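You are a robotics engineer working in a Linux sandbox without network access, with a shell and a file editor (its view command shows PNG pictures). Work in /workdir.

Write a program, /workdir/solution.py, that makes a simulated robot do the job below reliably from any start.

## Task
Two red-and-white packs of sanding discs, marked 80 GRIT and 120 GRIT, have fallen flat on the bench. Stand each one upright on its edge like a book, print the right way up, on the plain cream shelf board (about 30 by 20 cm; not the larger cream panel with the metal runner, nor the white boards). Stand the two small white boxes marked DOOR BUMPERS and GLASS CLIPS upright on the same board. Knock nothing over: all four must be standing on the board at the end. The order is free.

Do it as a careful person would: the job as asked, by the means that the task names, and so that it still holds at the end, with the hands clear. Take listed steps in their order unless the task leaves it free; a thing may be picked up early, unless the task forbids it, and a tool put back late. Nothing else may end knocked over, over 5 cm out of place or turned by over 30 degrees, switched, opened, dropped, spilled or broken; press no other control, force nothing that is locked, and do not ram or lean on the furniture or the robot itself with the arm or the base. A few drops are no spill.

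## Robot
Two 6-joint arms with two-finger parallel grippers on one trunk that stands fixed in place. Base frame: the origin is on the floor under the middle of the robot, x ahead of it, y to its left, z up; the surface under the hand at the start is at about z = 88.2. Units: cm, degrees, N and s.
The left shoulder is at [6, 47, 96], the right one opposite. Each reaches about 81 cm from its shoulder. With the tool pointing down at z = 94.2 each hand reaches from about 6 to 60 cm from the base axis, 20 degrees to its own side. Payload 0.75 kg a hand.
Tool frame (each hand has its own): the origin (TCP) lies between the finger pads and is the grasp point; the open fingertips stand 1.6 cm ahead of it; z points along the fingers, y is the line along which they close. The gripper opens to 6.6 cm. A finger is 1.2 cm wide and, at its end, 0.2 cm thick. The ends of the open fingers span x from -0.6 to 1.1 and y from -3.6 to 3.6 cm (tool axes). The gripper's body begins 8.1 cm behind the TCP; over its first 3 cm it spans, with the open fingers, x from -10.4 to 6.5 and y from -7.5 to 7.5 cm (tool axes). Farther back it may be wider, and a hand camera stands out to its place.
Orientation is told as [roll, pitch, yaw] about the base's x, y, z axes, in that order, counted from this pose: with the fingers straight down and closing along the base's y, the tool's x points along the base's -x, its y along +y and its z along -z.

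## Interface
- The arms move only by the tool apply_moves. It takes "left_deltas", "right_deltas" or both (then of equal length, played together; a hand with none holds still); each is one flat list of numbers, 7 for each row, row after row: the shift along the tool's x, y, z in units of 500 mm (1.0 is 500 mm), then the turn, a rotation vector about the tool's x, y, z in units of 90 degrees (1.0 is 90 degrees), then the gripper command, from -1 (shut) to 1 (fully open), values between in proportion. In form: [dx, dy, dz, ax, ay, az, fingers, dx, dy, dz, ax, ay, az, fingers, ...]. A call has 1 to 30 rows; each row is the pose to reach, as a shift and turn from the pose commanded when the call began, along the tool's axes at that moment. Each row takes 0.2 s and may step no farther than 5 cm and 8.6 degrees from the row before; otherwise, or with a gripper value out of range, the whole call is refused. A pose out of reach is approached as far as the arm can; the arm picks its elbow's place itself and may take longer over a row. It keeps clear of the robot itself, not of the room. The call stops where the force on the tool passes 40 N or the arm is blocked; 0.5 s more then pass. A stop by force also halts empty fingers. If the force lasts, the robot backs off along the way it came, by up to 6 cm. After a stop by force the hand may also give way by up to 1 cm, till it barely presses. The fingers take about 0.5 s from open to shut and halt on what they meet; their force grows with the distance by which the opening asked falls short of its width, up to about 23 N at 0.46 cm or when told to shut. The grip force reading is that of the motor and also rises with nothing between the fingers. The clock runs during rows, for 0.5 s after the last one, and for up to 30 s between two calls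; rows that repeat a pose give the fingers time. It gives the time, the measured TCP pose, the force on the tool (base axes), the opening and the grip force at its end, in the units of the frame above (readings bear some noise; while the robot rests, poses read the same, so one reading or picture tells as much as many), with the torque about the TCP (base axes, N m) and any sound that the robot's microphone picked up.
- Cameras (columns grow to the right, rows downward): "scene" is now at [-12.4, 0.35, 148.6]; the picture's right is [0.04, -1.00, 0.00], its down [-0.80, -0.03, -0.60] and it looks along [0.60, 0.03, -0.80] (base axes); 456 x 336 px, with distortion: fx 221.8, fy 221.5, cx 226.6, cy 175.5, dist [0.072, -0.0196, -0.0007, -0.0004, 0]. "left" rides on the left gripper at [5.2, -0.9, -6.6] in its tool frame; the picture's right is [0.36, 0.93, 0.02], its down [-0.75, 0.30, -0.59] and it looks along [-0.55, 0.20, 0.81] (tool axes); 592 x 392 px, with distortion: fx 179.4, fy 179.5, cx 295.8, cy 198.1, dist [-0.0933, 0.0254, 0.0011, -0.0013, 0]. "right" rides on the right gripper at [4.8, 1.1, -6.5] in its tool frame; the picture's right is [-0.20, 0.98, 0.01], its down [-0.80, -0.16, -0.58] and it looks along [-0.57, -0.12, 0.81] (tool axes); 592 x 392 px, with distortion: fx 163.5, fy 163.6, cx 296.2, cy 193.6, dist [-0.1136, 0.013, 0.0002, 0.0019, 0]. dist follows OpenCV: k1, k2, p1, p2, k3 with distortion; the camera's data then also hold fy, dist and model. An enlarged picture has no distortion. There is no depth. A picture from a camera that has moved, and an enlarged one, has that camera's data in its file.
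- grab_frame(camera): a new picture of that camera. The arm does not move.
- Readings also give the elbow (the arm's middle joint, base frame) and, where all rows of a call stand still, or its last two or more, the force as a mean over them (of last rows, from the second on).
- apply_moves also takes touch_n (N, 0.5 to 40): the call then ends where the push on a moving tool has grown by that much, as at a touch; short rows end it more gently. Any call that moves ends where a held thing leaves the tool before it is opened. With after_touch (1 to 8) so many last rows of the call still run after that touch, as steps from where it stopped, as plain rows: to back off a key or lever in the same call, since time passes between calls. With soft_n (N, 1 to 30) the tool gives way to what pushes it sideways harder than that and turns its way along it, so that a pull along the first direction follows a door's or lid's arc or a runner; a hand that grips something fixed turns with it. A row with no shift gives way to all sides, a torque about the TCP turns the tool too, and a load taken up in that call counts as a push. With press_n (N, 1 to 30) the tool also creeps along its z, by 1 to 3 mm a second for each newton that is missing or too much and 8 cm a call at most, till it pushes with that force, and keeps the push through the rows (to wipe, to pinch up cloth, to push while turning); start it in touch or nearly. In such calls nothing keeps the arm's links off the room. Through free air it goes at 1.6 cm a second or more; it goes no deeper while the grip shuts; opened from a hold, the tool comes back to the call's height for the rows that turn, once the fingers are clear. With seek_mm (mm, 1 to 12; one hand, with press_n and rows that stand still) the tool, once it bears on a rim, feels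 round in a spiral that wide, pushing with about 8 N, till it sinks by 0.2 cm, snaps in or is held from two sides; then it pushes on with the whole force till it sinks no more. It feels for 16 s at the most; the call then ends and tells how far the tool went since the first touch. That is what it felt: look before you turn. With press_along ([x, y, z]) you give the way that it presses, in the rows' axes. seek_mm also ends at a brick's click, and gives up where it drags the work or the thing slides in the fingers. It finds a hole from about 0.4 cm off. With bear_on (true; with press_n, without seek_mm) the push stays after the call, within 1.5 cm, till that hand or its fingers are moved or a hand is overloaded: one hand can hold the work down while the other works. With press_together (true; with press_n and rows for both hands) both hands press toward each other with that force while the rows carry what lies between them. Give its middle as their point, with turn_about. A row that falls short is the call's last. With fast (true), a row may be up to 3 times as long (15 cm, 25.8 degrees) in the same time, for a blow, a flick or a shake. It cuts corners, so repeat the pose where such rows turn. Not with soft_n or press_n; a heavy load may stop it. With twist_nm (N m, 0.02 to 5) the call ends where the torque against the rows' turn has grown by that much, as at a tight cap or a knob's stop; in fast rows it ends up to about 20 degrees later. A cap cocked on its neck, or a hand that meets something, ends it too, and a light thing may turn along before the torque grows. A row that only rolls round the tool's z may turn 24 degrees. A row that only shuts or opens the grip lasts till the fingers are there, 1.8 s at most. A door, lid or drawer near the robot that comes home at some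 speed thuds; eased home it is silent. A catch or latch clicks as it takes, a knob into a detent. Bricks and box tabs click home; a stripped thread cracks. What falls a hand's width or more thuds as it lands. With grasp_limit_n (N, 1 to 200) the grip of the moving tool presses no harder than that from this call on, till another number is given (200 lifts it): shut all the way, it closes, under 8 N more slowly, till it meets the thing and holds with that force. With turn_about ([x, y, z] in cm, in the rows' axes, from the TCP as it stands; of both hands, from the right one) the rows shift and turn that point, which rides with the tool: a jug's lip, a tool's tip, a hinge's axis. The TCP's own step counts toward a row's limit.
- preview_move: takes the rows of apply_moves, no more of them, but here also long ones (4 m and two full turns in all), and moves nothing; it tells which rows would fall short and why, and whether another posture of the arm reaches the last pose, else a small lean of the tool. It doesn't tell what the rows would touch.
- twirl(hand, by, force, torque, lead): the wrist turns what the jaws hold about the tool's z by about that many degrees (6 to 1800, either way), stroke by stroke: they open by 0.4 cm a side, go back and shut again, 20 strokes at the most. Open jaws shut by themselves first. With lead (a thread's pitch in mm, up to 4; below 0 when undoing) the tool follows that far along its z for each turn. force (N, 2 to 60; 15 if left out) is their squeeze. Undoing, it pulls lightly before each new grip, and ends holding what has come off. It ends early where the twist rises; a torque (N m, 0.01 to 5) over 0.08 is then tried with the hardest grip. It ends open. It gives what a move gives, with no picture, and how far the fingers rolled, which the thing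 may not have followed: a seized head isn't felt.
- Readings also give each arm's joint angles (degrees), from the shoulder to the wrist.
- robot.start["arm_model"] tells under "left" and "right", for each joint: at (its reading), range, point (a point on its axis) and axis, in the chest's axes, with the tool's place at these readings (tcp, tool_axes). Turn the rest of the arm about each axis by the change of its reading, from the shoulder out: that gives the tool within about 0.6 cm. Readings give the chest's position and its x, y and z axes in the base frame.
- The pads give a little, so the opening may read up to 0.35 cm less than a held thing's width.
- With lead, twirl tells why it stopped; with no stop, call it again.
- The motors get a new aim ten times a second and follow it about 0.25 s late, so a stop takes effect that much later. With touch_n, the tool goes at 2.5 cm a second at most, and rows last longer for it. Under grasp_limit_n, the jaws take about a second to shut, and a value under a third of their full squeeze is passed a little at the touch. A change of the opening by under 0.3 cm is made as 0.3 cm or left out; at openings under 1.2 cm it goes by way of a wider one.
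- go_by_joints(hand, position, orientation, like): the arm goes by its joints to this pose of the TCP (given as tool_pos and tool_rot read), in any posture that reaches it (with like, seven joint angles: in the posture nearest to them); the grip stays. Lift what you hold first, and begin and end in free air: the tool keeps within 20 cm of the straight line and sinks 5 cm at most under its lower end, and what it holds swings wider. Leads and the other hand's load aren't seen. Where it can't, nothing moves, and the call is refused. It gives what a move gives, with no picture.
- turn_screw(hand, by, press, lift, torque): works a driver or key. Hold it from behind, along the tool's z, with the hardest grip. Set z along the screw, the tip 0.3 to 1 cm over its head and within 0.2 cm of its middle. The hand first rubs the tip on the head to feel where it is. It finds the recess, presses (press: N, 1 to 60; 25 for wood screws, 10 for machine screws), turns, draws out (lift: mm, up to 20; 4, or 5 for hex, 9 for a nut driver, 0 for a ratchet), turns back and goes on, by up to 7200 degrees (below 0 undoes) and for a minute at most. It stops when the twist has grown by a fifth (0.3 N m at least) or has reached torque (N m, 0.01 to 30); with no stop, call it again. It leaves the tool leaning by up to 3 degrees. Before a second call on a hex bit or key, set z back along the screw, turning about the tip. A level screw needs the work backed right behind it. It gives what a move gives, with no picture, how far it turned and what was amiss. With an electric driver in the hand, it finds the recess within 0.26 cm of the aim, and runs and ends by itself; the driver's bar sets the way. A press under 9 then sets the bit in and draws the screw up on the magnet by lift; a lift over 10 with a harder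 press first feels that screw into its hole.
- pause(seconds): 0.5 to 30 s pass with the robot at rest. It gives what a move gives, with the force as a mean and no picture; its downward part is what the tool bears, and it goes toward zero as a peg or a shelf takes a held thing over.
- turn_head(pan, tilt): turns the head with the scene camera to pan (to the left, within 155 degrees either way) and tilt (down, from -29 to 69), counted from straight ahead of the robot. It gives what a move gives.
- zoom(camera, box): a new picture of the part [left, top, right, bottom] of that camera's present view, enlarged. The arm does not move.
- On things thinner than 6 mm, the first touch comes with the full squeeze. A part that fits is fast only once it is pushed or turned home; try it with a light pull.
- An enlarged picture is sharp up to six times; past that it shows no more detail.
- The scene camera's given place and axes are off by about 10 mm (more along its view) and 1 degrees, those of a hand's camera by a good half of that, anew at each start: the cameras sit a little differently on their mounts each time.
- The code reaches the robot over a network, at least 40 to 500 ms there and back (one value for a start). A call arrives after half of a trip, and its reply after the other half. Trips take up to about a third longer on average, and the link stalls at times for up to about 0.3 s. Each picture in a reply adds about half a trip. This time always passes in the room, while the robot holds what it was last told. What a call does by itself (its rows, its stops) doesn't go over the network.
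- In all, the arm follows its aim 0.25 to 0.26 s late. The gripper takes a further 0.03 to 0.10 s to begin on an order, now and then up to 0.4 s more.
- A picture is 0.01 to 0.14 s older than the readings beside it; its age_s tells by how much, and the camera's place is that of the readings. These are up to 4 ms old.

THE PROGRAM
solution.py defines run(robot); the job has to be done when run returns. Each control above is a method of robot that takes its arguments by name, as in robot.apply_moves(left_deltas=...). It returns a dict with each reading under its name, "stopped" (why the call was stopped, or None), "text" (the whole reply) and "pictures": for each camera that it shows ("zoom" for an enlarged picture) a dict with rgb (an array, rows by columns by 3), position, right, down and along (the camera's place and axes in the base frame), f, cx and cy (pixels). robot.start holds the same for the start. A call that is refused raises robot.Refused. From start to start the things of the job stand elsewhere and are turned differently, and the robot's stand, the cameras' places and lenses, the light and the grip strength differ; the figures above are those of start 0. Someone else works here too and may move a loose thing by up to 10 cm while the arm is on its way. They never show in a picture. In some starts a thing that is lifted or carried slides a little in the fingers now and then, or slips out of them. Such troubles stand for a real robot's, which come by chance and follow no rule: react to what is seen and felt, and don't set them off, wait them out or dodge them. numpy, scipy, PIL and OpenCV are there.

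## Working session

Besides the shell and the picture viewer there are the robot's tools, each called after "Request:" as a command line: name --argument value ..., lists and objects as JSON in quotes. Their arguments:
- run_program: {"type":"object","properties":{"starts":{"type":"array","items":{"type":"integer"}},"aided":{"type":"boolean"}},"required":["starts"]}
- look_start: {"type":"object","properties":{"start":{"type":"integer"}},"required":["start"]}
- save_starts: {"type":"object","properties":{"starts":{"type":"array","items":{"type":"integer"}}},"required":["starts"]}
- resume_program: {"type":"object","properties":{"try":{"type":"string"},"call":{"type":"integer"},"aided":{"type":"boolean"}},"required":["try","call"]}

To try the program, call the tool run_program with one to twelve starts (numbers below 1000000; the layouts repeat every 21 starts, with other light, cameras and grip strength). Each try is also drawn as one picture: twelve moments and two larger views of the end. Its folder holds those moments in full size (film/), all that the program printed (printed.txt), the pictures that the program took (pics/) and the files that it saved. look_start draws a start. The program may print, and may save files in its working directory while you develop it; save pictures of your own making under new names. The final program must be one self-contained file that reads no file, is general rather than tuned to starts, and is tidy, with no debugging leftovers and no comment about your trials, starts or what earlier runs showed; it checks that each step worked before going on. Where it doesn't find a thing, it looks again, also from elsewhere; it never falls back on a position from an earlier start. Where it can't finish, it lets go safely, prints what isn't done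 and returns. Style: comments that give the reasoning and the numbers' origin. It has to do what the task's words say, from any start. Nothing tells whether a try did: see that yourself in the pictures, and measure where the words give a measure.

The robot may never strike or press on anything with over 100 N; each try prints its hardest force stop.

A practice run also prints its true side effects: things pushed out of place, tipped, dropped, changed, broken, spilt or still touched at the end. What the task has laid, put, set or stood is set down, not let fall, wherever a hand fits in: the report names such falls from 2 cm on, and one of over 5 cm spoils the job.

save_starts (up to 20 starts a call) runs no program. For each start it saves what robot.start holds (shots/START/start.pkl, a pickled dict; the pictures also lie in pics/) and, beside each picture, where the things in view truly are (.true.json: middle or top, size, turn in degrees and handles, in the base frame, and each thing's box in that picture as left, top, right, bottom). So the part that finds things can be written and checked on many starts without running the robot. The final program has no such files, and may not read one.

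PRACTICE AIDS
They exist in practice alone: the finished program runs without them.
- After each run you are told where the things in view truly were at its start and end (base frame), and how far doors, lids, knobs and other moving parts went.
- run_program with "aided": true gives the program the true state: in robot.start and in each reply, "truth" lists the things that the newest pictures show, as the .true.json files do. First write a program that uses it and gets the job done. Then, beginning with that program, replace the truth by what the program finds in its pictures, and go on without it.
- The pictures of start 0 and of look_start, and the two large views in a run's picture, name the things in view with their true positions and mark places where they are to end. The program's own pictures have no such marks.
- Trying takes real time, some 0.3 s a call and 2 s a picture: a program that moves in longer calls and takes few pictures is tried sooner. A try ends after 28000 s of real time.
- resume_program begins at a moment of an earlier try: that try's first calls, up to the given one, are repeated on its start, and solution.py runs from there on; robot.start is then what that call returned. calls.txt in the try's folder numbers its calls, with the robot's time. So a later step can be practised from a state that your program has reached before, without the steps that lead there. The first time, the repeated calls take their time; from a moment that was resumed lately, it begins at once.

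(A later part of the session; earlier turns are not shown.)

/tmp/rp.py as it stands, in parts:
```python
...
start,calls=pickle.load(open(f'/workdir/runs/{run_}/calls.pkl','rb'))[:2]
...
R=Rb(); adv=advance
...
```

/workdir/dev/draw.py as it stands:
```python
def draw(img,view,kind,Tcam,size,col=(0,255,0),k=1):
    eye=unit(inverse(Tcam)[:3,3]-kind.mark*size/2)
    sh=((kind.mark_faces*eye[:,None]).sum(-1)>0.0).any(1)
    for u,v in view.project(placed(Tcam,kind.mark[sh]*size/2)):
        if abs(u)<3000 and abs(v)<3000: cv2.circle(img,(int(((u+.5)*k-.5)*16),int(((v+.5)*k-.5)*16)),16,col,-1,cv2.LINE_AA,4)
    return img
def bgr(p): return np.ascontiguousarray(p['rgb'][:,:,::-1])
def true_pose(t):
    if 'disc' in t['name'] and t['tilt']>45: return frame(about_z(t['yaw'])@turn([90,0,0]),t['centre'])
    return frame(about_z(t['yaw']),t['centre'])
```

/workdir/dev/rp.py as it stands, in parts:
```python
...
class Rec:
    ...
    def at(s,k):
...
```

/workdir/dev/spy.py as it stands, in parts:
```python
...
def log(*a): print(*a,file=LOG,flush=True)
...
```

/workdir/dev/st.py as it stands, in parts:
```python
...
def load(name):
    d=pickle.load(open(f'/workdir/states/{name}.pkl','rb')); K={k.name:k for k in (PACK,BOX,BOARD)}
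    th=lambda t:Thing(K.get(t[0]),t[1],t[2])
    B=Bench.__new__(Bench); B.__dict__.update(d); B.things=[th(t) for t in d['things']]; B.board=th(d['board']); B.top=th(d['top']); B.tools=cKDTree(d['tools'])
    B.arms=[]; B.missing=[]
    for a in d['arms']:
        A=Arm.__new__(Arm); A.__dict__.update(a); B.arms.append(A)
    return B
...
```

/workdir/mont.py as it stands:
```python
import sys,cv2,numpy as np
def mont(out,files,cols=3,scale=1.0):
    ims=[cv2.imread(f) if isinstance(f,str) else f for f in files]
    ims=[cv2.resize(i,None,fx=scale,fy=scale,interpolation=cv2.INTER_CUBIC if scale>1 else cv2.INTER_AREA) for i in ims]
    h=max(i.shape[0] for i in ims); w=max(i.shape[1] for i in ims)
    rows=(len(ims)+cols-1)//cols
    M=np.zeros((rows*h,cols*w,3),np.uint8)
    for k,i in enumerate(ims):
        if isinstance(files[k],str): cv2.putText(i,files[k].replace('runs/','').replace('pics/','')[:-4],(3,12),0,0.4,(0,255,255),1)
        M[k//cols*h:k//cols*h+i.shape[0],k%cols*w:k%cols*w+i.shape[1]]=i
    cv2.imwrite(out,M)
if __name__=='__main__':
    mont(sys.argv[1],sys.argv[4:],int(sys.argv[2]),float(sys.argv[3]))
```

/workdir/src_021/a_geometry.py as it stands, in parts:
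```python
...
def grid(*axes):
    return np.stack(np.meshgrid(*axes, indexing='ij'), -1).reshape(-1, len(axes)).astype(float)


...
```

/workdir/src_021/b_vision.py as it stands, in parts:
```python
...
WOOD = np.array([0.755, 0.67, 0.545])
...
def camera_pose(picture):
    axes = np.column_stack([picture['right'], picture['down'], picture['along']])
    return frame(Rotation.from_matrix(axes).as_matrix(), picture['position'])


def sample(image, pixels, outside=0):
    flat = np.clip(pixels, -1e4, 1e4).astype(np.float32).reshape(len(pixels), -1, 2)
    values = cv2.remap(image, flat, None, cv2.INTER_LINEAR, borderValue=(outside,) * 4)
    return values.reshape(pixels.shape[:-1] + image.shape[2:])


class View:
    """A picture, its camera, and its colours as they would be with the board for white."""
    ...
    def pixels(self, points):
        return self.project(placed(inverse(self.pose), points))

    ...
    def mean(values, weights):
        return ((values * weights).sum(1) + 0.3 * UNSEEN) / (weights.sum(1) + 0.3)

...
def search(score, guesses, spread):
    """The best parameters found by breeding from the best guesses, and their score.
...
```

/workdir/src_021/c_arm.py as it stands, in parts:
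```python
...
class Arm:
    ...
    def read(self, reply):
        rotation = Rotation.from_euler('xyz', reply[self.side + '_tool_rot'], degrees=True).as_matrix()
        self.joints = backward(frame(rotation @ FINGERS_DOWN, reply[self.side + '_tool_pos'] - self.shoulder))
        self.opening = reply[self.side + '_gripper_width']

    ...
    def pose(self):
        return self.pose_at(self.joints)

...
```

```bash
cd /workdir && cat t37.py; echo ------; cat t36.py; echo -----; cat t35.py; echo ----; cat dev/rp.py; echo ----; cat dev/trace.py; echo; cat lg.sh; ls runs | tail -60
```

```text
# crops round hand fits, with the found marks (green) and missed ones (red)
exec(open('/workdir/dev/rp.py').read())
import inspect
K={k.name:k for k in(PACK,BOX,BOARD)}; ims=[]
src=open('src/b_vision.py').read(); a=src.index('def fit_marks'); b=src.index('def fit_block')
exec(src[a:b].replace("    return x, found.sum()","    LAST[:]=[pixels,found,seen,faint,trust,offset-slopes@move]\n    return x, found.sum()")); LAST=[]
for a in sys.argv[1:]:
    run,ks=a.split(':'); run=run.replace('_','_start'); R=Rec(run); F=pickle.load(open(f'/workdir/runs/{run}/calls.pkl','rb'))[2]
    for k in map(int,ks.split(',')):
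        v,im=R.view(k)
        for n,hand,kind,size,pose,sig,axes,(p,sup) in F:
            if n==k:
                seen=lambda x: inverse(v.pose)@varied(p,x,axes)
                x,s=fit_block(v,K[kind],lambda x:(seen(x),size),np.zeros(6),np.zeros(6),np.array(sig,float),(6,3))
                px,found,sn,faint,trust,res=LAST; c=px.mean(0).astype(int); h=int(abs(px-c).max())+12; g=300/(2*h)
                M=np.array([[g,0,-g*(c[0]-h)],[0,g,-g*(c[1]-h)]])
                A=cv2.warpAffine(im,M,(300,300),flags=cv2.INTER_CUBIC); B=cv2.warpAffine((np.dstack([v.pale,v.bright,v.ink[K[kind].ink]])*255).astype(np.uint8),M,(300,300))
                for q,f,s_,t in zip(px,found,sn,trust):
                    if s_: cv2.circle(A,tuple(np.rint(M@np.r_[q,1]).astype(int)),2,(0,200,0) if f else (0,0,255) if t<=.1 else (255,0,255),-1)
                cv2.putText(A,f'{run[9:]} {k} s{s:.2f} c{colour_score(v,K[kind],size,seen(x)[None])[0]:.2f}',(3,14),0,.5,(0,255,255),1); ims+=[A,B]
mont('/workdir/v/p.png',ims,6,1)
------
exec(open('/workdir/dev/rp.py').read())
K={k.name:k for k in(PACK,BOX,BOARD)}
for d in sorted(glob.glob('runs/01[3-9]_*')+glob.glob('runs/02*_*')):
    run=d[5:]; F=pickle.load(open(f'{d}/calls.pkl','rb'))
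    if len(F)<3: continue
    R=Rec(run); log=open(f'{d}/log.txt').read()
    for n,hand,kind,size,pose,sig,axes,(p,sup) in F[2]:
        if sup<.7 and max(sig[:3])<.5:
            v,im=R.view(n); p,s=fit_near(v,Thing(K[kind],size,pose),sig,axes)
            refound=any(f'[{m}] find ' in log for m in range(n,n+35))
            print(run,n,kind[:5],round(sup,2),'->',round(s,2),'really moved' if refound else 'not moved')
-----
exec(open('/workdir/dev/rp.py').read())
K={k.name:k for k in(PACK,BOX,BOARD)}; ims=[]; rows=[]
for d in sorted(glob.glob('runs/01[3-9]_*')+glob.glob('runs/02*_*')):
    run=d[5:]; F=pickle.load(open(f'{d}/calls.pkl','rb'))
    if len(F)<3: continue
    R=Rec(run)
    for n,hand,kind,size,pose,sig,axes,(p,sup) in F[2]:
        if sup>0: continue
        v,im=R.view(n); k=K[kind]; sig=np.array(sig,float)
        seen=lambda x: inverse(v.pose)@varied(pose,x,axes)
        best=(-1,)
        for a in range(3):
            x=np.zeros(6) if a==0 else search(lambda xs: colour_score(v,k,size,seen(xs))-0.02*((xs/sig)**2).sum(1),RANDOM.normal(size=(1500,6))*sig,.35*sig)[0]
            x,s=fit_block(v,k,lambda x:(seen(x),size),x,np.zeros(6),sig); c=colour_score(v,k,size,seen(x)[None])[0]
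            if s>best[0]: best=(s,c,x)
        s,c,x=best; rows.append((s,c))
        if s>.55:
            im[v.clear<.5]=im[v.clear<.5]*.7+(75,0,0); draw(im,v,k,seen(x),size); cv2.putText(im,f'{run} {n} s{s:.2f} c{c:.2f}',(3,20),0,.7,(0,255,255),2); ims.append((s,im)); print(run,n,hand,kind[:5],round(s,2),round(c,2),x.round(1),flush=True)
print(len(rows))
ims.sort(key=lambda a:-a[0]); mont('v/p.png',[a[1] for a in ims[:25]],5,.6)
----
# rebuilds the state at a call of a recorded run
import pickle,sys,glob,time
sys.path.insert(0,'/workdir')
from mont import mont
exec(''.join(open(f).read() for f in sorted(glob.glob('/workdir/src/[a-z]_*.py'))))
exec(open('/workdir/dev/draw.py').read())
np.set_printoptions(precision=2,suppress=True,linewidth=200)
class Rec:
    def __init__(s,run):
        s.start,s.calls=pickle.load(open(f'/workdir/runs/{run}/calls.pkl','rb'))[:2]
    def at(s,k):
        arms=[]
        for side in('left','right'):
            a=Arm.__new__(Arm); a.side=side; a.shoulder=np.add(s.start['chest position'],s.start['arm_model'][side]['point'][1])
            for c in s.calls[:k]:
                if c['side']==side: a.__dict__.update(c['state'])
                if side+'_tool_pos' in c['reply']: a.read(c['reply'])
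            a.hand=np.vstack(a.hand_parts(FULL_OPENING)); arms.append(a)
        B=Bench.__new__(Bench); B.arms=arms
        for c in s.calls[:k]:
            if 'correction' in c['state']: B.__dict__.update(c['state'])
        if B.white.ndim==0: B.white=None
        return B,arms
    def view(s,k):
        B,arms=s.at(k); (n,p),=s.calls[k-1]['reply']['pictures'].items()
        return (B if n in('scene','zoom') else arms[n=='right']).view_of(p),bgr(p)
----
import time as _t
def _f(v):
    if isinstance(v,Thing): return f"<{v.kind.name[:5] if v.kind else ''} {_f(v.pose)}>"
    if isinstance(v,np.ndarray) and v.shape==(4,4): return f"{v[:3,3]} yaw {heading(v[:3,0]):.1f} up {v[2,:3]}"
    if isinstance(v,np.ndarray) and v.size>8: return f"arr{v.shape}"
    if isinstance(v,Grasp):
        d=v.hold[:3,2]; return f"<{v.arm.side} slant {np.degrees(np.arctan2(d[0],-d[2])):.0f} tip {placed(v.hold,TIP[None])[0,::2]} pitch {np.degrees(np.arcsin(np.clip(v.start[2,2],-1,1))):.0f} cost {v.cost:.1f}>"
    if isinstance(v,Shove): return f'<{v.arm.side} {(v.way[-1]-v.way[0])[:3,3]} cost {v.cost:.1f}>'
    if isinstance(v,Arm): return v.side
    if isinstance(v,(list,tuple)): return '('+', '.join(_f(x) for x in v[:4])+')'
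    if isinstance(v,(float,np.floating)): return f'{v:.2f}'
    if isinstance(v,(Bench,View,Choices)): return ''
    if isinstance(v,Kind): return v.name[:5]
    return str(v)
_S=[None]
def _F(a): return _S[0].calls[-1]['reply'].get(a.side+'_force')
def _wrap(owner,name,pre=False,post=None):
    if not (name in owner if isinstance(owner,dict) else hasattr(owner,name)): return
    f=owner[name] if isinstance(owner,dict) else getattr(owner,name)
    def g(*a,**k):
        if pre: log(f'[{len(_S[0].calls)}] >',name,*[_f(x) for x in a])
        try: r=f(*a,**k)
        except Trouble as e:
            if not getattr(e,'told',0): e.told=1; log(f'[{len(_S[0].calls)}] TROUBLE in',name,e)
            raise
        if post: log(f'[{len(_S[0].calls)}]  ',name,post(r,*a))
        return r
    if isinstance(owner,dict): owner[name]=g
    else: setattr(owner,name,g)
def _d(p,q): return f"{(p-q)[:3,3]} {turn_vector(p[:3,:3]@q[:3,:3].T).round(1)}"
for _n in ('slide','take','push_round','set_down'): _wrap(globals(),_n,True)
for _n in ('sight','come_before','advance'): _wrap(globals(),_n)
for _n in ('plan_placing','plan_standing_nearby'): _wrap(globals(),_n,post=lambda r,*a:_f(r))
_wrap(globals(),'fit_near',post=lambda r,v,t,s,p:f"{'hand' if v.clear.shape[1]>500 else 'scene'} {t.kind.name[:5]} {sys._getframe(2).f_code.co_name}/{sys._getframe(3).f_code.co_name} support {r[1]:.2f} {_d(r[0],t.pose)}"+_keep(v,t,s,p,r))
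FITS=[]
def _keep(v,t,s,p,r): FITS.append((len(_S[0].calls),v.clear.shape[1]>500,t.kind.name,t.size,t.pose,s,p,r)); return ''
_wrap(globals(),'fit_mount',post=lambda r,*a:f"{r[1]:.2f}")
for _n in ('find','find_board','find_edge'): _wrap(Bench,_n,post=lambda r,b,t,*a:_f(r)+(_f(t)+str(t.size) if r and isinstance(t,Thing) else ''))
_wrap(Arm,'move',post=lambda r,a,P,*x:f"{_d(a.pose,P[-1])} F {_F(a)} w {a.opening} q {a.joints.round()}")
_wrap(Arm,'step_to',post=lambda r,a,P,*x:f"{_d(a.pose,P)} F {_F(a)} w {a.opening} z {a.pose[2,3]:.2f}")
_wrap(Arm,'grip',post=lambda r,a,*x:f"F {_F(a)} w {a.opening}")
_wrap(Arm,'play')
work=run
def run(robot):
    _S[0]=robot=Spy(robot); t=_t.time()
    try: work(robot)
    finally: robot.save(); log('real',_t.time()-t,'cpu',_t.process_time())

#!/bin/sh
# lg.sh 012_9 from to [pattern]
awk -v a=$2 -v b=$3 '{ if (match($0,/^\[[0-9]+\]/)) k=substr($0,2,RLENGTH-2)+0; if (k>=a && k<=b) print }' /workdir/runs/$(echo $1 | sed s/_/_start/)/log.txt | grep -E "${4:-.}" | tr -s ' ' | cut -c1-150 | head -40
015_start49
015_start56
015_start58
015_start59
015_start60
015_start61
015_start62
016_start63
016_start65
016_start68
016_start70
016_start74
016_start75
016_start78
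016_start81
016_start83
017_start50
017_start55
017_start61
017_start78
018_start103
018_start86
018_start89
018_start92
018_start95
018_start97
018_start99
019_start105
019_start106
019_start108
019_start109
019_start111
019_start112
019_start114
019_start115
019_start117
019_start119
019_start121
019_start122
020_start1000
020_start123
020_start125
020_start2001
020_start3002
020_start4003
020_start5004
020_start6005
021_start2100
021_start2101
021_start2102
021_start2103
021_start2104
021_start2105
021_start2106
021_start2107
021_start2108
021_start2109
021_start2110
022_start2102
022_start2103
```

```bash
cd /workdir && cat > t38.py <<'E'
exec(open('/workdir/dev/rp.py').read())
ims=[]
for run in sys.argv[1:]:
    run=run.replace('_','_start'); R=Rec(run); F=pickle.load(open(f'/workdir/runs/{run}/calls.pkl','rb'))[2]
    for side in ('left','right','scene'):
        p=R.start['pictures'][side]; v=View(p,camera_pose(p)); print(run,side,'start white',v.white,np.log(v.white[0]/v.white[1]).round(3),np.log(v.white[1]/v.white[2]).round(3))
        if side!='scene':
            im=bgr(p); px=v.pixels(grid(np.arange(30, 70, 2), np.arange(-50, 51, 2), (88,)))
            for q in px:
                if abs(q).max()<2000: cv2.circle(im,tuple(q.astype(int)),1,(255,0,0),-1)
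            ims.append(im)
    n=0
    for k,hand,*_ in F:
        if hand:
            B,arms=R.at(k); (s,p),=R.calls[k-1]['reply']['pictures'].items(); a=arms[s=='right']
            v=View(p,a.pose@a.mount); w=v.white
            if n<14: print('  ',k,s,w,np.log(w[0]/w[1]).round(3),np.log(w[1]/w[2]).round(3))
            if n==0: ims.append(bgr(p))
            n+=1
mont('v/p.png',ims,3,1)
E
python3 t38.py 022_2102 022_2103
```

```text
022_start2102 left start white [191.98 154.61 111.  ] 0.217 0.331
022_start2102 right start white [254.32 240.18 165.89] 0.057 0.37
022_start2102 scene start white [303.93 288.24 222.43] 0.053 0.259
   14 left [289.83 272.14 185.6 ] 0.063 0.383
   24 left [284.82 267.48 182.56] 0.063 0.382
   34 left [294.83 278.34 189.82] 0.058 0.383
   44 left [300.03 281.98 193.48] 0.062 0.377
   54 left [294.3  274.97 187.18] 0.068 0.385
   64 right [309.55 288.96 208.57] 0.069 0.326
   67 right [304.75 283.48 203.88] 0.072 0.33
   77 right [312.61 291.92 251.3 ] 0.068 0.15
   82 right [315.32 301.38 246.88] 0.045 0.199
   104 right [252.11 239.31 179.03] 0.052 0.29
   107 right [227.85 202.01 156.56] 0.12 0.255
   123 right [288.91 276.04 200.24] 0.046 0.321
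   126 right [199.68 169.96 142.3 ] 0.161 0.178
   138 right [283.25 263.49 193.14] 0.072 0.311
022_start2103 left start white [217.05 182.63 202.02] 0.173 -0.101
022_start2103 right start white [175.59 165.62 148.26] 0.058 0.111
022_start2103 scene start white [229.35 203.83 172.21] 0.118 0.169
   14 left [292.25 244.73 260.55] 0.177 -0.063
   24 left [317.23 267.51 284.36] 0.17 -0.061
   34 left [285.17 239.32 253.89] 0.175 -0.059
   44 left [268.71 224.96 239.33] 0.178 -0.062
   47 left [292.84 246.83 258.55] 0.171 -0.046
   58 left [257.67 229.49 255.96] 0.116 -0.109
   63 left [246.92 213.72 236.53] 0.144 -0.101
   85 right [233.4  226.45 198.52] 0.03 0.132
   88 right [236.42 225.38 194.95] 0.048 0.145
   99 right [242.47 231.44 210.3 ] 0.047 0.096
   104 right [237.07 227.02 210.65] 0.043 0.075
   109 right [244.61 234.6  216.1 ] 0.042 0.082
   133 left [273.93 232.73 239.3 ] 0.163 -0.028
   136 left [218.94 174.5  214.67] 0.227 -0.207
```

View /workdir/v/p.png

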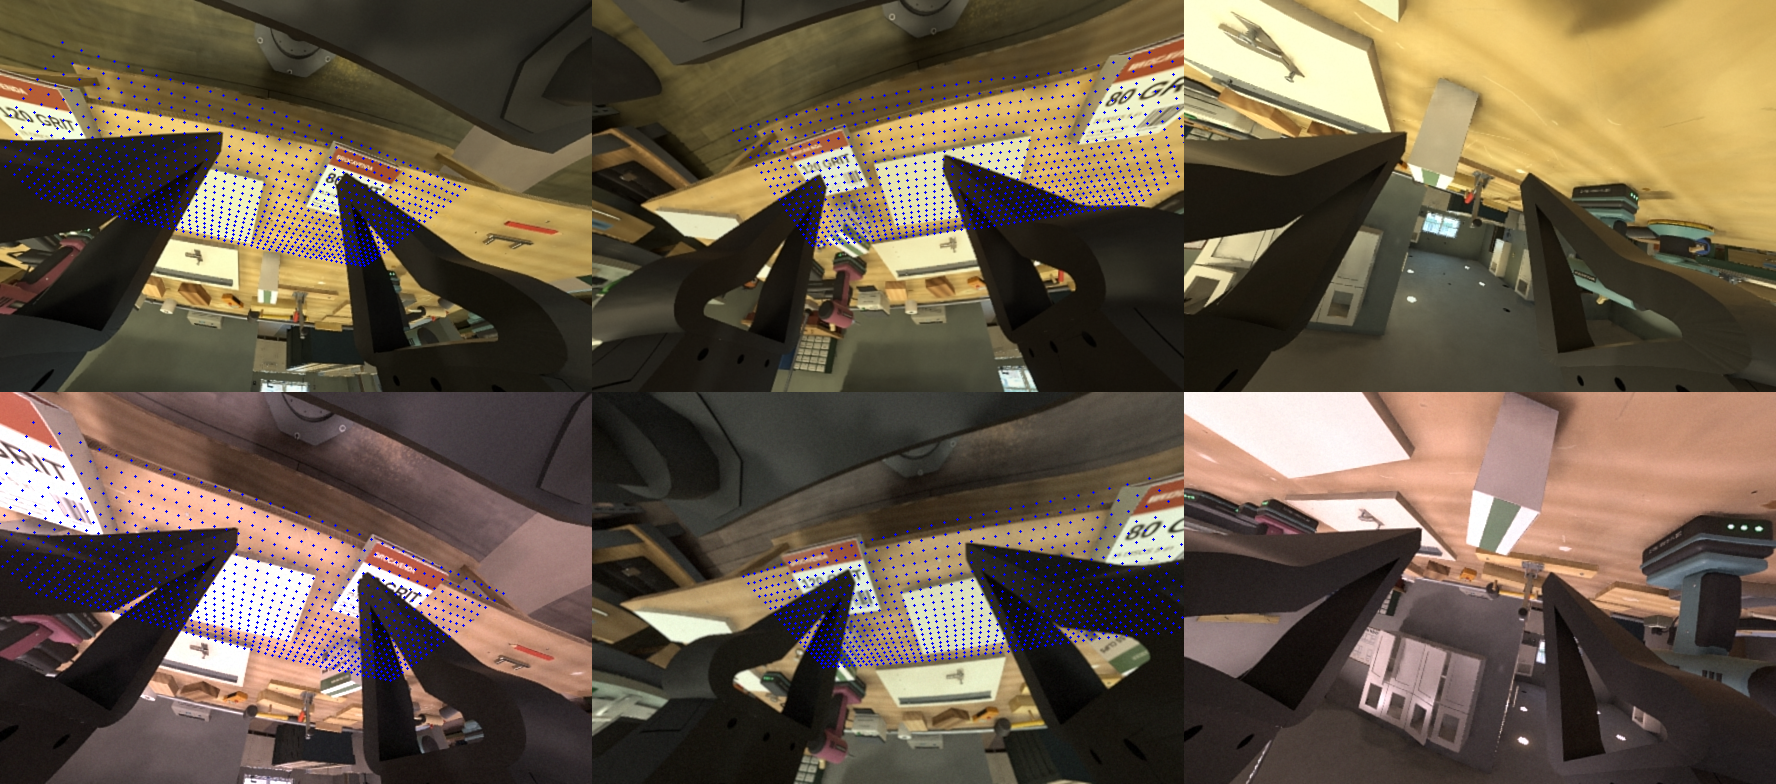

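```bash
cd /workdir && cat dev/ed.py dev/spy.py mk.sh t33.py; nproc; free -g | head -2
```

```text
def sub(f,a,b):
    s=open(f).read(); assert s.count(a)==1,(f,a,s.count(a)); open(f,'w').write(s.replace(a,b))
def between(f,a,z,b):
    s=open(f).read(); i=s.index(a); j=s.index(z,i) if z else len(s); open(f,'w').write(s[:i]+b+s[j:])
A,V,C,D,E,F=['/workdir/src/'+n+'.py' for n in 'a_geometry b_vision c_arm d_bench e_plan f_job'.split()]
import pickle, sys, traceback
np.set_printoptions(precision=2,suppress=True,linewidth=200)
LOG=open('log.txt','w')
def log(*a): print(*a,file=LOG,flush=True)
class Spy:
    def __init__(s,robot):
        s.robot=robot; s.start=robot.start; s.Refused=robot.Refused; s.calls=[]; s.truth=robot.start.get('truth',[])
    def __getattr__(s,name):
        def f(**k):
            r=getattr(s.robot,name)(**k); fr=sys._getframe(1); arm=fr.f_locals.get('self'); rows=fr.f_locals.get('rows')
            s.calls.append(dict(name=name,args=k,reply=r,side=getattr(arm,'side',None),rows=np.array(rows) if name=='apply_moves' else None,before=getattr(arm,'joints',None),aim=getattr(arm,'aim',None),
              state={a:np.copy(getattr(arm,a)) for a in ('bias','offset','mount','white','correction') if hasattr(arm,a)},
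              stack=[x.name for x in traceback.extract_stack()[6:-1]]))
            if r.get('truth'): s.truth=r['truth']
            odd=[k for k in r if k not in s.start and not any(w in k for w in ('allow a turn','mean force','taken','times;','stops so far'))]
            if r['stopped'] or odd: log('  #',len(s.calls),name,r['stopped'],[(k,r[k]) for k in odd if not (r['stopped'] and k in r['stopped'])])
            return r
        return f
    def true(s,kind,p):
        T=[t for t in s.truth if ('disc' if kind is PACK else 'kit') in t['name']]
        if not T: return None
        t=min(T,key=lambda t:np.linalg.norm(p-t['centre'])); return t['centre'],t['yaw'],t['tilt']
    def save(s): pickle.dump((s.start,s.calls,FITS),open('calls.pkl','wb'))
#!/bin/sh
cd /workdir; cat src/[a-z]_*.py dev/spy.py dev/trace.py "$@" > solution.py; python3 -m py_compile solution.py
# glare stress test of the first survey:  t33.py srcdir runs...
import pickle,sys,glob,time,os
os.environ['OMP_NUM_THREADS']=os.environ['OPENBLAS_NUM_THREADS']='1'
exec(''.join(open(f).read() for f in sorted(glob.glob(f'/workdir/{sys.argv[1]}/[a-z]_*.py'))))
cv2.setNumThreads(1)
np.set_printoptions(precision=2,suppress=True,linewidth=200)
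def Kof(p): return np.array([[p['f'],0,p['cx']],[0,p.get('fy',p['f']),p['cy']],[0,0,1.]])
class Fake:
    def __init__(s,run):
        st,calls=pickle.load(open(f'{run}/calls.pkl','rb'))[:2]
        k=[c['name'] for c in calls].index('turn_head'); s.scene=calls[k+1]['reply']; s.z=[]
        for c in calls[k+2:]:
            if c['name']!='zoom': break
            s.z.append(c['reply']['pictures']['zoom'])
        s.z.sort(key=lambda p:p['f']); s.glare=[]; s.n=0
        p=s.scene['pictures']['scene']; s.v=View(p,camera_pose(p))
    def turn_head(s,**k): s.turns+=1
    turns=0
    def grab_frame(s,camera): return s.scene
    def zoom(s,camera,box):
        s.n+=1; p=s.scene['pictures']['scene']; l,t,r,b=box
        g=456/(r-l); R=s.v.pose[:3,:3]
        q=dict(position=p['position'],right=R[:,0],down=R[:,1],along=R[:,2],f=p['f']*g,cx=(p['cx']-l)*g,cy=(p['cy']-t)*g)
        px=grid(np.arange(336),np.arange(456))[:,::-1]; d=np.c_[px,np.ones(len(px))]@np.linalg.inv(Kof(q)).T@R.T
        im=sample(p['rgb'].astype(np.float32),s.v.pixels(d*50+p['position']).reshape(336,456,2))
        for z in s.z:
            H=Kof(q)@R.T@camera_pose(z)[:3,:3]@np.linalg.inv(Kof(z))
            w=cv2.warpPerspective(np.dstack([z['rgb'],np.ones(z['rgb'].shape[:2])]).astype(np.float32),H,(456,336),flags=cv2.INTER_CUBIC)
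            if z['f']<1.5*q['f']: im=np.where(abs(w[...,3:]-1)<.001,w[...,:3],im)
        for th,c,corr in s.glare:
            cam=camera_pose(q)@corr; dd=d@R@cam[:3,:3].T; P=cam[:3,3]+dd*((c[2]-cam[2,3])/dd[:,2])[:,None]
            a=(np.exp(-np.linalg.norm(P-c,axis=1)/6)*(th.distance(P)<.03)).reshape(336,456).astype(np.float32)
            im=255-(255-im)*(1-cv2.GaussianBlur(a,(0,0),.7)[...,None])
        q['rgb']=np.clip(im,0,255).astype(np.uint8); s.last=q
        return dict(pictures=dict(zoom=q))
def one(run):
    R=Fake(run); B=Bench(R,[]); out=run[5:]+f' {B.survey()} miss {len(B.missing)} z{R.n}'
    packs=[t for t in B.things if t.kind is PACK]; res=[]
    for off in (0,4):
        R.glare=[(t,t.middle+t.size[1]/2*UP+t.pose[:3,2]*5.3+off*t.pose[:3,0],B.correction) for t in packs]
        out+=f' | off {off}'
        for t in packs:
            p=B.look_at(t); out+=' F' if p is None else f' f{gap(p,t.pose)[0]:.1f}'
            keep=B.things; B.things=[o for o in keep if o is not t]; n=Thing(PACK,PACK.size,None); R.n=0
            ok=B.find(n,B.overview()); B.things=keep
            out+=f'/{gap(n.pose,t.pose)[0]:.1f},{gap(n.pose,t.pose)[1]:.0f},s{abs(n.size-t.size).max():.1f},z{R.n-1}' if ok else '/MISS'
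            res.append((p is not None,ok,ok and gap(n.pose,t.pose)[0]<.6 and gap(n.pose,t.pose)[1]<4))
    return out,res
if __name__=='__main__':
    from multiprocessing import Pool
    A=[]
    for o,r in Pool(int(os.environ.get('J',4))).imap(one,sys.argv[2:]): print(o,flush=True); A+=r
    print(len(A),np.sum(A,0))
2
               total        used        free      shared  buff/cache   available
Mem:               3           0           3           0           0           3
```

```bash
cd /workdir && ./lg.sh 022_2102 270 330 | cut -c1-170; python3 - <<'E'
import re,glob,collections
# how often each camera sees the held thing
c=collections.Counter()
for f in sorted(glob.glob('/workdir/runs/01[3-9]_*/log.txt')+glob.glob('/workdir/runs/02*_*/log.txt')):
    t=open(f).read().splitlines(); h=None
    for l in t:
        m=re.search(r'fit_near hand (\w+).* watch_held/carry support ([\d.]+)',l)
        if m: h=(m[1],float(m[2])>.7,l[:6])
        m=re.search(r'fit_near scene (\w+).* look_at/watch_held support ([\d.]+)',l)
        if m:
            c[h[0],h[1],float(m[2])>.65]+=1
            if not h[1] and float(m[2])<=.65: print(f[14:-8],h)
print(c)
E
```

```text
[270] fit_near scene pack look_at/follow support 0.99 [0. 0. 0.] [ 0. -0. 0.]
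[271] fit_near scene pack look_at/follow support 0.98 [-0. -0. 0.] [-0. -0. -0.]
[272] fit_near scene small look_at/follow support 0.96 [-0. 0.01 -0. ] [ 0. -0. 0.]
[273] fit_near scene small look_at/follow support 0.98 [-0.01 0. 0. ] [-0. -0. -0.]
[273] plan_placing (<left slant -77 tip [1.46 1.45] pitch 90 cost 6.1>, arr(20, 4, 4))
[273] > take <small [70.43 13.2 93.5 ] yaw 175.1 up [-0. -0. 1.]> <left slant -77 tip [1.46 1.45] pitch 90 cost 6.1>
[275] fit_near hand small sight/g support 0.00 [ 0.11 -0.09 0.21] [-0. -0.7 -1.1]
[276] fit_near scene small look_at/sight support 0.87 [ 0.01 0.01 -0. ] [ 0. 0. -0.]
[276] TROUBLE in come_before the hand's camera doesn't see it
[279] fit_near scene shelf look_at/follow support 0.95 [-0. 0. 0.] [-0. -0. -0.]
[280] fit_near scene pack look_at/follow support 0.98 [-0. 0. 0.] [-0. -0. 0.1]
[281] fit_near scene pack look_at/follow support 0.98 [-0. 0. 0.] [-0. -0. -0.]
[282] fit_near scene small look_at/follow support 0.96 [ 0.01 -0. -0. ] [ 0. -0. 0.]
[283] fit_near scene small look_at/follow support 0.98 [-0. -0. 0.] [-0. -0. -0.]
[283] plan_placing (<left slant -77 tip [1.46 1.45] pitch 90 cost 4.1>, arr(20, 4, 4))
[283] > take <small [70.44 13.2 93.5 ] yaw 175.1 up [-0. -0. 1.]> <left slant -77 tip [1.46 1.45] pitch 90 cost 4.1>
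[285] fit_near hand small sight/g support 0.68 [ 0.12 -0.11 0.19] [-0.1 -0.3 -0.9]
[286] fit_near scene small look_at/sight support 0.87 [-0. 0.01 -0. ] [ 0. 0. -0.]
[286] TROUBLE in come_before the hand's camera doesn't see it
[289] fit_near scene shelf look_at/follow support 0.95 [-0. 0. 0.] [-0. -0. -0.]
[290] fit_near scene pack look_at/follow support 0.98 [-0. 0. 0.] [ 0. -0. -0.]
[291] fit_near scene pack look_at/follow support 0.98 [-0. -0. 0.] [-0. -0. -0.]
[292] fit_near scene small look_at/follow support 0.94 [-0. 0. -0.] [ 0. -0. -0.]
[293] fit_near scene small look_at/follow support 0.98 [-0. -0. 0.] [-0. -0. 0.]
[293] plan_placing (<left slant -77 tip [1.46 1.45] pitch 90 cost 5.3>, arr(20, 4, 4))
[293] > take <small [70.44 13.21 93.49] yaw 175.1 up [-0. -0. 1.]> <left slant -77 tip [1.46 1.45] pitch 90 cost 5.3>
[295] fit_near hand small sight/g support 0.72 [ 0.17 -0.11 0.15] [-0.2 -0.1 -0.8]
[296] fit_near scene small look_at/sight support 0.81 [ 0.01 -0.01 -0. ] [0. 0. 0.]
[297] move [0.03 0.03 0.2 ] [-0.5 0. 0.2] F [-14.2, 13.4, 3.2] w 6.6 q [ -42. 40. 78. 110. 37. -121.]
[298] fit_near hand small sight/g support 0.69 [-0.05 -0.18 0.04] [ 0.2 0. -0.1]
[299] fit_near scene small look_at/sight support 0.88 [-0.01 -0. 0. ] [0. 0. 0.1]
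[300] step_to [ 0.09 0.1 -0.2 ] [-0.1 0.1 0.2] F [-17.0, 12.2, 2.3] w 6.6 z 96.05
[301] step_to [-0.02 -0.02 0.07] [-0.2 0. 0. ] F [-17.7, 12.7, 2.8] w 6.6 z 96.01
[302] step_to [-0.02 -0.03 0.02] [-0.2 -0. 0. ] F [-18.8, 13.3, 3.8] w 6.6 z 95.65
[303] grip F [-11.8, 7.8, 2.8] w 4.88
[304] move [-0.1 0.03 -0.73] [-0.1 0.8 0.2] F [-0.2, -0.2, -11.1] w 4.88 q [ -39. 44. 64. 95. 33. -103.]
[305] move [ 0.03 -0.12 -0.75] [ 0.4 0.6 -0.1] F [19.0, -17.5, -8.1] w 4.88 q [ -45. 39. 73. 98. 41. -109.]
[306] fit_near hand small watch_held/carry support 0.21 [-2.54 0.17 0.01] [0.2 5.2 0.1]
[307] fit_near scene small look_at/watch_held support 0.00 [-0.02 0.16 -0.09] [ 0.5 -0.4 -0.4]
[308] fit_near scene shelf look_at/follow support 0.95 [0.01 0. 0. ] [ 0. -0. 0.]
014_start48 ('small', False, '[68]  ')
015_start49 ('pack', False, '[186] ')
015_start61 ('small', False, '[33]  ')
016_start78 ('small', False, '[88]  ')
016_start78 ('pack', False, '[326] ')
017_start50 ('pack', False, '[196] ')
017_start50 ('pack', False, '[201] ')
018_start89 ('small', False, '[84]  ')
018_start89 ('small', False, '[94]  ')
019_start109 ('small', False, '[34]  ')
022_start2102 ('small', False, '[306] ')
Counter({('pack', True, True): 269, ('small', True, True): 176, ('small', True, False): 48, ('small', False, True): 37, ('pack', True, False): 15, ('pack', False, True): 11, ('small', False, False): 7, ('pack', False, False): 4})
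```

```bash
cd /workdir && cat > t39.py <<'E'
exec(open('/workdir/dev/rp.py').read())
S=grid(np.arange(30, 70, 2), np.arange(-50, 51, 2), (88,))
def lr(w): return np.array([np.log(w[0]/w[1]),np.log(w[1]/w[2]),np.log(w[1])])
def lit(c): return np.median(c[c[:,1]>np.percentile(c[:,1],90)/2],axis=0)/WOOD
rows=[]
for d in sorted(glob.glob('runs/01[3-9]_*')+glob.glob('runs/02[02]_*')):
    R=Rec(d[5:]); p=R.start['pictures']['scene']; v=View(p,camera_pose(p))
    k=[c['name'] for c in R.calls].index('turn_head'); q=R.calls[k+1]['reply']['pictures']['scene']; u=View(q,camera_pose(q))
    c=sample(v.rgb,v.pixels(S)); wood=S[np.argsort(abs(c/WOOD-1).max(1))[:len(S)//3]]
    cu=sample(u.rgb,u.pixels(S)); w=np.ones(3)
    for _ in range(6): w=np.median(cu[abs(cu/w/WOOD-1).max(1)<.22],axis=0)/WOOD
    row=[lr(v.white/u.white),lr(w),lr(lit(cu))]
    for side in('left','right'):
        p=R.start['pictures'][side]; h=View(p,camera_pose(p)); row.append(lr(lit(sample(h.rgb,h.pixels(wood)))))
    rows.append(np.concatenate(row)); print(d[5:].ljust(14),*row)
rows=np.array(rows); print(rows.mean(0)); print(rows.std(0)); print(abs(rows-rows.mean(0)).max(0))
E
python3 t39.py | tail -70
```

```text
013_start44    [-0.    0.01 -0.04] [ 0.    0.01 -0.01] [-0.   -0.01  0.01] [0.02 0.03 0.15] [0.05 0.08 0.26]
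013_start47    [ 0.01  0.02 -0.08] [ 0.02  0.03 -0.04] [-0. -0.  0.] [0.03 0.01 0.12] [0.02 0.   0.09]
013_start50    [ 0.    0.01 -0.04] [ 0.01  0.01 -0.03] [-0.   -0.    0.01] [-0.02  0.06  0.2 ] [0.02 0.01 0.05]
013_start51    [ 0.01  0.   -0.03] [ 0.01  0.01 -0.03] [ 0. -0.  0.] [ 0.03 -0.01  0.05] [0.03 0.05 0.18]
013_start53    [ 0. -0. -0.] [ 0.01  0.02 -0.05] [ 0.   -0.    0.01] [ 0.01 -0.01  0.05] [0.11 0.07 0.24]
013_start57    [ 0.01  0.01 -0.06] [ 0.  0. -0.] [-0.01 -0.01  0.02] [-0.06  0.04  0.33] [0.02 0.02 0.29]
014_start42    [ 0.01  0.   -0.01] [ 0.01  0.01 -0.04] [-0.   -0.    0.01] [0.03 0.02 0.09] [0.05 0.03 0.07]
014_start45    [ 0.01  0.01 -0.07] [ 0.01  0.01 -0.02] [ 0.   -0.01  0.03] [-0.02  0.    0.56] [ 0.01 -0.01  0.09]
014_start46    [ 0.    0.02 -0.05] [ 0.02  0.02 -0.04] [-0.   -0.    0.01] [ 0.01 -0.01  0.06] [0.05 0.02 0.08]
014_start48    [ 0.01  0.01 -0.02] [ 0.01  0.01 -0.03] [ 0. -0.  0.] [0.05 0.05 0.18] [0.03 0.05 0.17]
014_start49    [ 0.    0.01 -0.05] [ 0.01  0.02 -0.03] [-0.   -0.    0.01] [ 0.01 -0.01  0.03] [0.02 0.03 0.2 ]
014_start52    [ 0.    0.01 -0.05] [ 0.01  0.01 -0.04] [ 0. -0.  0.] [0.   0.01 0.1 ] [0.03 0.02 0.15]
014_start54    [ 0.01  0.   -0.02] [ 0.01  0.01 -0.04] [ 0.   -0.01  0.01] [-0.    0.    0.05] [0.   0.01 0.06]
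014_start55    [-0.   -0.   -0.02] [ 0.    0.01 -0.04] [ 0.   -0.01  0.  ] [0.02 0.03 0.17] [-0.    0.01  0.02]
015_start43    [-0.    0.01 -0.06] [ 0.    0.01 -0.03] [ 0.   -0.    0.01] [ 0.04 -0.    0.11] [0.03 0.01 0.12]
015_start49    [ 0.    0.01 -0.04] [ 0.01  0.02 -0.03] [-0.   -0.    0.02] [ 0.01 -0.01  0.03] [0.02 0.03 0.2 ]
015_start56    [ 0.    0.02 -0.07] [ 0.01  0.02 -0.03] [-0.   -0.01  0.01] [0.03 0.01 0.08] [0.02 0.01 0.05]
015_start58    [ 0.01  0.01 -0.06] [ 0.    0.   -0.03] [-0. -0.  0.] [0.01 0.01 0.12] [-0.    0.02  0.21]
015_start59    [ 0.01  0.   -0.04] [ 0.01  0.01 -0.02] [-0.   -0.    0.01] [-0.    0.01  0.03] [-0.03  0.03  0.23]
015_start60    [ 0.    0.01 -0.04] [ 0.01  0.03 -0.03] [ 0.   -0.01  0.  ] [0.02 0.01 0.09] [0.01 0.02 0.09]
015_start61    [-0.    0.   -0.03] [ 0.    0.01 -0.02] [-0.   -0.    0.01] [0.01 0.   0.1 ] [ 0.   -0.    0.05]
015_start62    [ 0.01  0.02 -0.06] [ 0.02  0.02 -0.04] [-0.   -0.    0.01] [0.06 0.04 0.16] [ 0.03 -0.01  0.06]
016_start63    [ 0.01  0.01 -0.06] [ 0.01  0.02 -0.04] [-0.   -0.    0.01] [0.02 0.03 0.12] [ 0.03 -0.01  0.07]
016_start65    [ 0.    0.02 -0.07] [ 0.    0.01 -0.01] [-0.   -0.    0.02] [-0.06  0.03  0.37] [0.01 0.08 0.39]
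016_start68    [-0.    0.02 -0.03] [ 0.01  0.01 -0.04] [-0. -0.  0.] [0.01 0.   0.07] [0.05 0.02 0.08]
016_start70    [-0.    0.02 -0.05] [ 0.01  0.01 -0.02] [-0.   -0.    0.01] [-0.    0.02  0.09] [0.05 0.01 0.1 ]
016_start74    [-0.    0.   -0.02] [ 0.01  0.02 -0.04] [-0.   -0.    0.02] [ 0.   -0.    0.04] [0.03 0.04 0.1 ]
016_start75    [ 0.01  0.   -0.02] [ 0.01  0.01 -0.03] [ 0.   -0.    0.01] [0.   0.   0.09] [ 0.01 -0.    0.02]
016_start78    [ 0.01 -0.01 -0.15] [0. 0. 0.] [-0.   -0.    0.03] [-0.03  0.07  0.3 ] [-0.01  0.02  0.54]
016_start81    [ 0.01 -0.   -0.03] [ 0.01  0.01 -0.03] [-0.   -0.    0.01] [0.03 0.02 0.12] [0.01 0.01 0.04]
016_start83    [-0.    0.   -0.04] [ 0.01  0.01 -0.04] [ 0.   -0.01  0.01] [0.02 0.   0.05] [0.01 0.01 0.1 ]
017_start50    [ 0.    0.01 -0.04] [ 0.01  0.01 -0.03] [-0.   -0.    0.01] [-0.02  0.06  0.2 ] [0.02 0.01 0.05]
017_start55    [-0.   -0.   -0.02] [ 0.    0.01 -0.04] [ 0. -0.  0.] [0.02 0.03 0.17] [-0.    0.01  0.02]
017_start61    [-0.    0.   -0.03] [ 0.    0.01 -0.03] [-0.   -0.    0.01] [0.01 0.   0.1 ] [ 0.   -0.    0.05]
017_start78    [ 0.   -0.01 -0.15] [0.   0.   0.01] [-0.   -0.    0.04] [-0.03  0.07  0.3 ] [-0.01  0.02  0.54]
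018_start103   [ 0.    0.02 -0.04] [ 0.01  0.01 -0.02] [-0.   -0.01  0.01] [0.06 0.01 0.16] [0.05 0.02 0.18]
018_start86    [-0.    0.01 -0.03] [ 0.    0.01 -0.01] [-0.   -0.01  0.02] [-0.06  0.04  0.53] [0.01 0.01 0.02]
018_start89    [-0.    0.02 -0.04] [ 0.01  0.02 -0.03] [-0.    0.    0.01] [0.04 0.04 0.21] [0.03 0.03 0.07]
018_start92    [ 0.03  0.02 -0.04] [ 0.02  0.02 -0.02] [-0. -0.  0.] [-0.03  0.06  0.21] [0.02 0.02 0.07]
018_start95    [0.   0.   0.01] [ 0.01  0.02 -0.04] [-0.    0.    0.01] [-0.01 -0.01  0.07] [ 0.01  0.02 -0.02]
018_start97    [-0.01 -0.    0.  ] [ 0.01  0.02 -0.04] [-0. -0.  0.] [ 0.01 -0.02  0.06] [ 0.02 -0.02  0.09]
018_start99    [-0.    0.01 -0.04] [ 0.01 -0.    0.01] [ 0.   -0.02  0.03] [0.02 0.06 0.29] [-0.04  0.06  0.63]
019_start105   [ 0.    0.02 -0.05] [ 0.    0.01 -0.03] [-0.   -0.    0.01] [0.03 0.03 0.11] [0.09 0.02 0.23]
019_start106   [ 0.01  0.01 -0.04] [ 0.01  0.03 -0.03] [-0.   -0.01  0.01] [-0.02 -0.01  0.08] [ 0.   -0.01  0.1 ]
019_start108   [-0.01  0.01 -0.05] [ 0.01  0.01 -0.02] [ 0.   -0.01  0.03] [ 0.06 -0.    0.12] [0.01 0.   0.07]
019_start109   [ 0.    0.02 -0.04] [ 0.01  0.02 -0.04] [-0.   -0.01  0.01] [0.01 0.   0.05] [0.02 0.01 0.01]
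019_start111   [-0.    0.01 -0.02] [ 0.    0.01 -0.02] [-0.   -0.    0.01] [0.04 0.05 0.15] [0.01 0.   0.07]
019_start112   [ 0.    0.01 -0.04] [ 0.01  0.01 -0.02] [-0.   -0.    0.01] [0.   0.   0.02] [ 0.07 -0.01  0.23]
019_start114   [ 0.01  0.   -0.05] [ 0.01  0.01 -0.02] [-0. -0.  0.] [0.02 0.01 0.04] [0.   0.05 0.15]
019_start115   [ 0.01  0.01 -0.05] [ 0.01  0.01 -0.03] [-0.   -0.    0.01] [0.01 0.05 0.22] [-0.    0.03  0.19]
019_start117   [-0.    0.   -0.02] [ 0.01  0.01 -0.03] [-0.   -0.    0.01] [-0.   -0.01  0.08] [0.02 0.01 0.03]
019_start119   [ 0.    0.01 -0.06] [ 0.01  0.02 -0.03] [-0.   -0.    0.01] [0.05 0.06 0.2 ] [0.07 0.06 0.12]
019_start121   [ 0.01  0.02 -0.08] [ 0.    0.01 -0.02] [-0.   -0.    0.01] [0.02 0.04 0.25] [0.03 0.02 0.14]
019_start122   [ 0.01  0.02 -0.05] [ 0.01  0.01 -0.03] [-0.   -0.    0.01] [0.01 0.04 0.19] [ 0.02 -0.    0.12]
020_start1000  [-0.    0.01 -0.04] [ 0.01  0.02 -0.03] [-0. -0.  0.] [ 0.   -0.01  0.06] [0.03 0.   0.12]
020_start123   [-0.    0.01 -0.02] [ 0.01  0.01 -0.03] [-0.   -0.    0.01] [0.03 0.03 0.19] [0.02 0.02 0.01]
020_start125   [ 0.    0.01 -0.05] [ 0.01  0.01 -0.04] [ 0.   -0.01  0.  ] [0.02 0.   0.12] [0.02 0.01 0.06]
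020_start2001  [ 0.01  0.02 -0.07] [ 0.01  0.02 -0.02] [-0.   -0.    0.01] [0.04 0.08 0.19] [ 0.02 -0.01  0.03]
020_start3002  [ 0.01  0.02 -0.03] [ 0.02  0.03 -0.04] [ 0.   -0.    0.01] [0.01 0.02 0.16] [ 0.03 -0.01  0.14]
020_start4003  [ 0.    0.   -0.03] [ 0.01  0.02 -0.03] [-0. -0.  0.] [ 0.04 -0.02  0.08] [ 0.03 -0.02  0.08]
020_start5004  [ 0.01  0.01 -0.02] [ 0.01  0.01 -0.02] [-0.    0.    0.01] [0.03 0.07 0.19] [0.08 0.02 0.19]
020_start6005  [ 0.    0.01 -0.04] [ 0.01  0.01 -0.03] [ 0.   -0.    0.01] [0.08 0.05 0.26] [0.03 0.01 0.14]
022_start2102  [-0.    0.   -0.05] [ 0.01  0.02 -0.  ] [ 0.   -0.    0.01] [-0.16  0.04  0.55] [0.02 0.   0.06]
022_start2103  [ 0.    0.01 -0.08] [ 0.01  0.01 -0.01] [-0.   -0.    0.02] [0.   0.07 0.29] [-0.    0.05  0.29]
[ 0.    0.01 -0.04  0.01  0.01 -0.03 -0.   -0.    0.01  0.01  0.02  0.16  0.02  0.02  0.13]
[0.01 0.01 0.03 0.   0.01 0.01 0.   0.   0.01 0.03 0.03 0.12 0.02 0.02 0.13]
[0.03 0.02 0.11 0.01 0.02 0.03 0.01 0.02 0.03 0.17 0.05 0.4  0.08 0.06 0.49]
```

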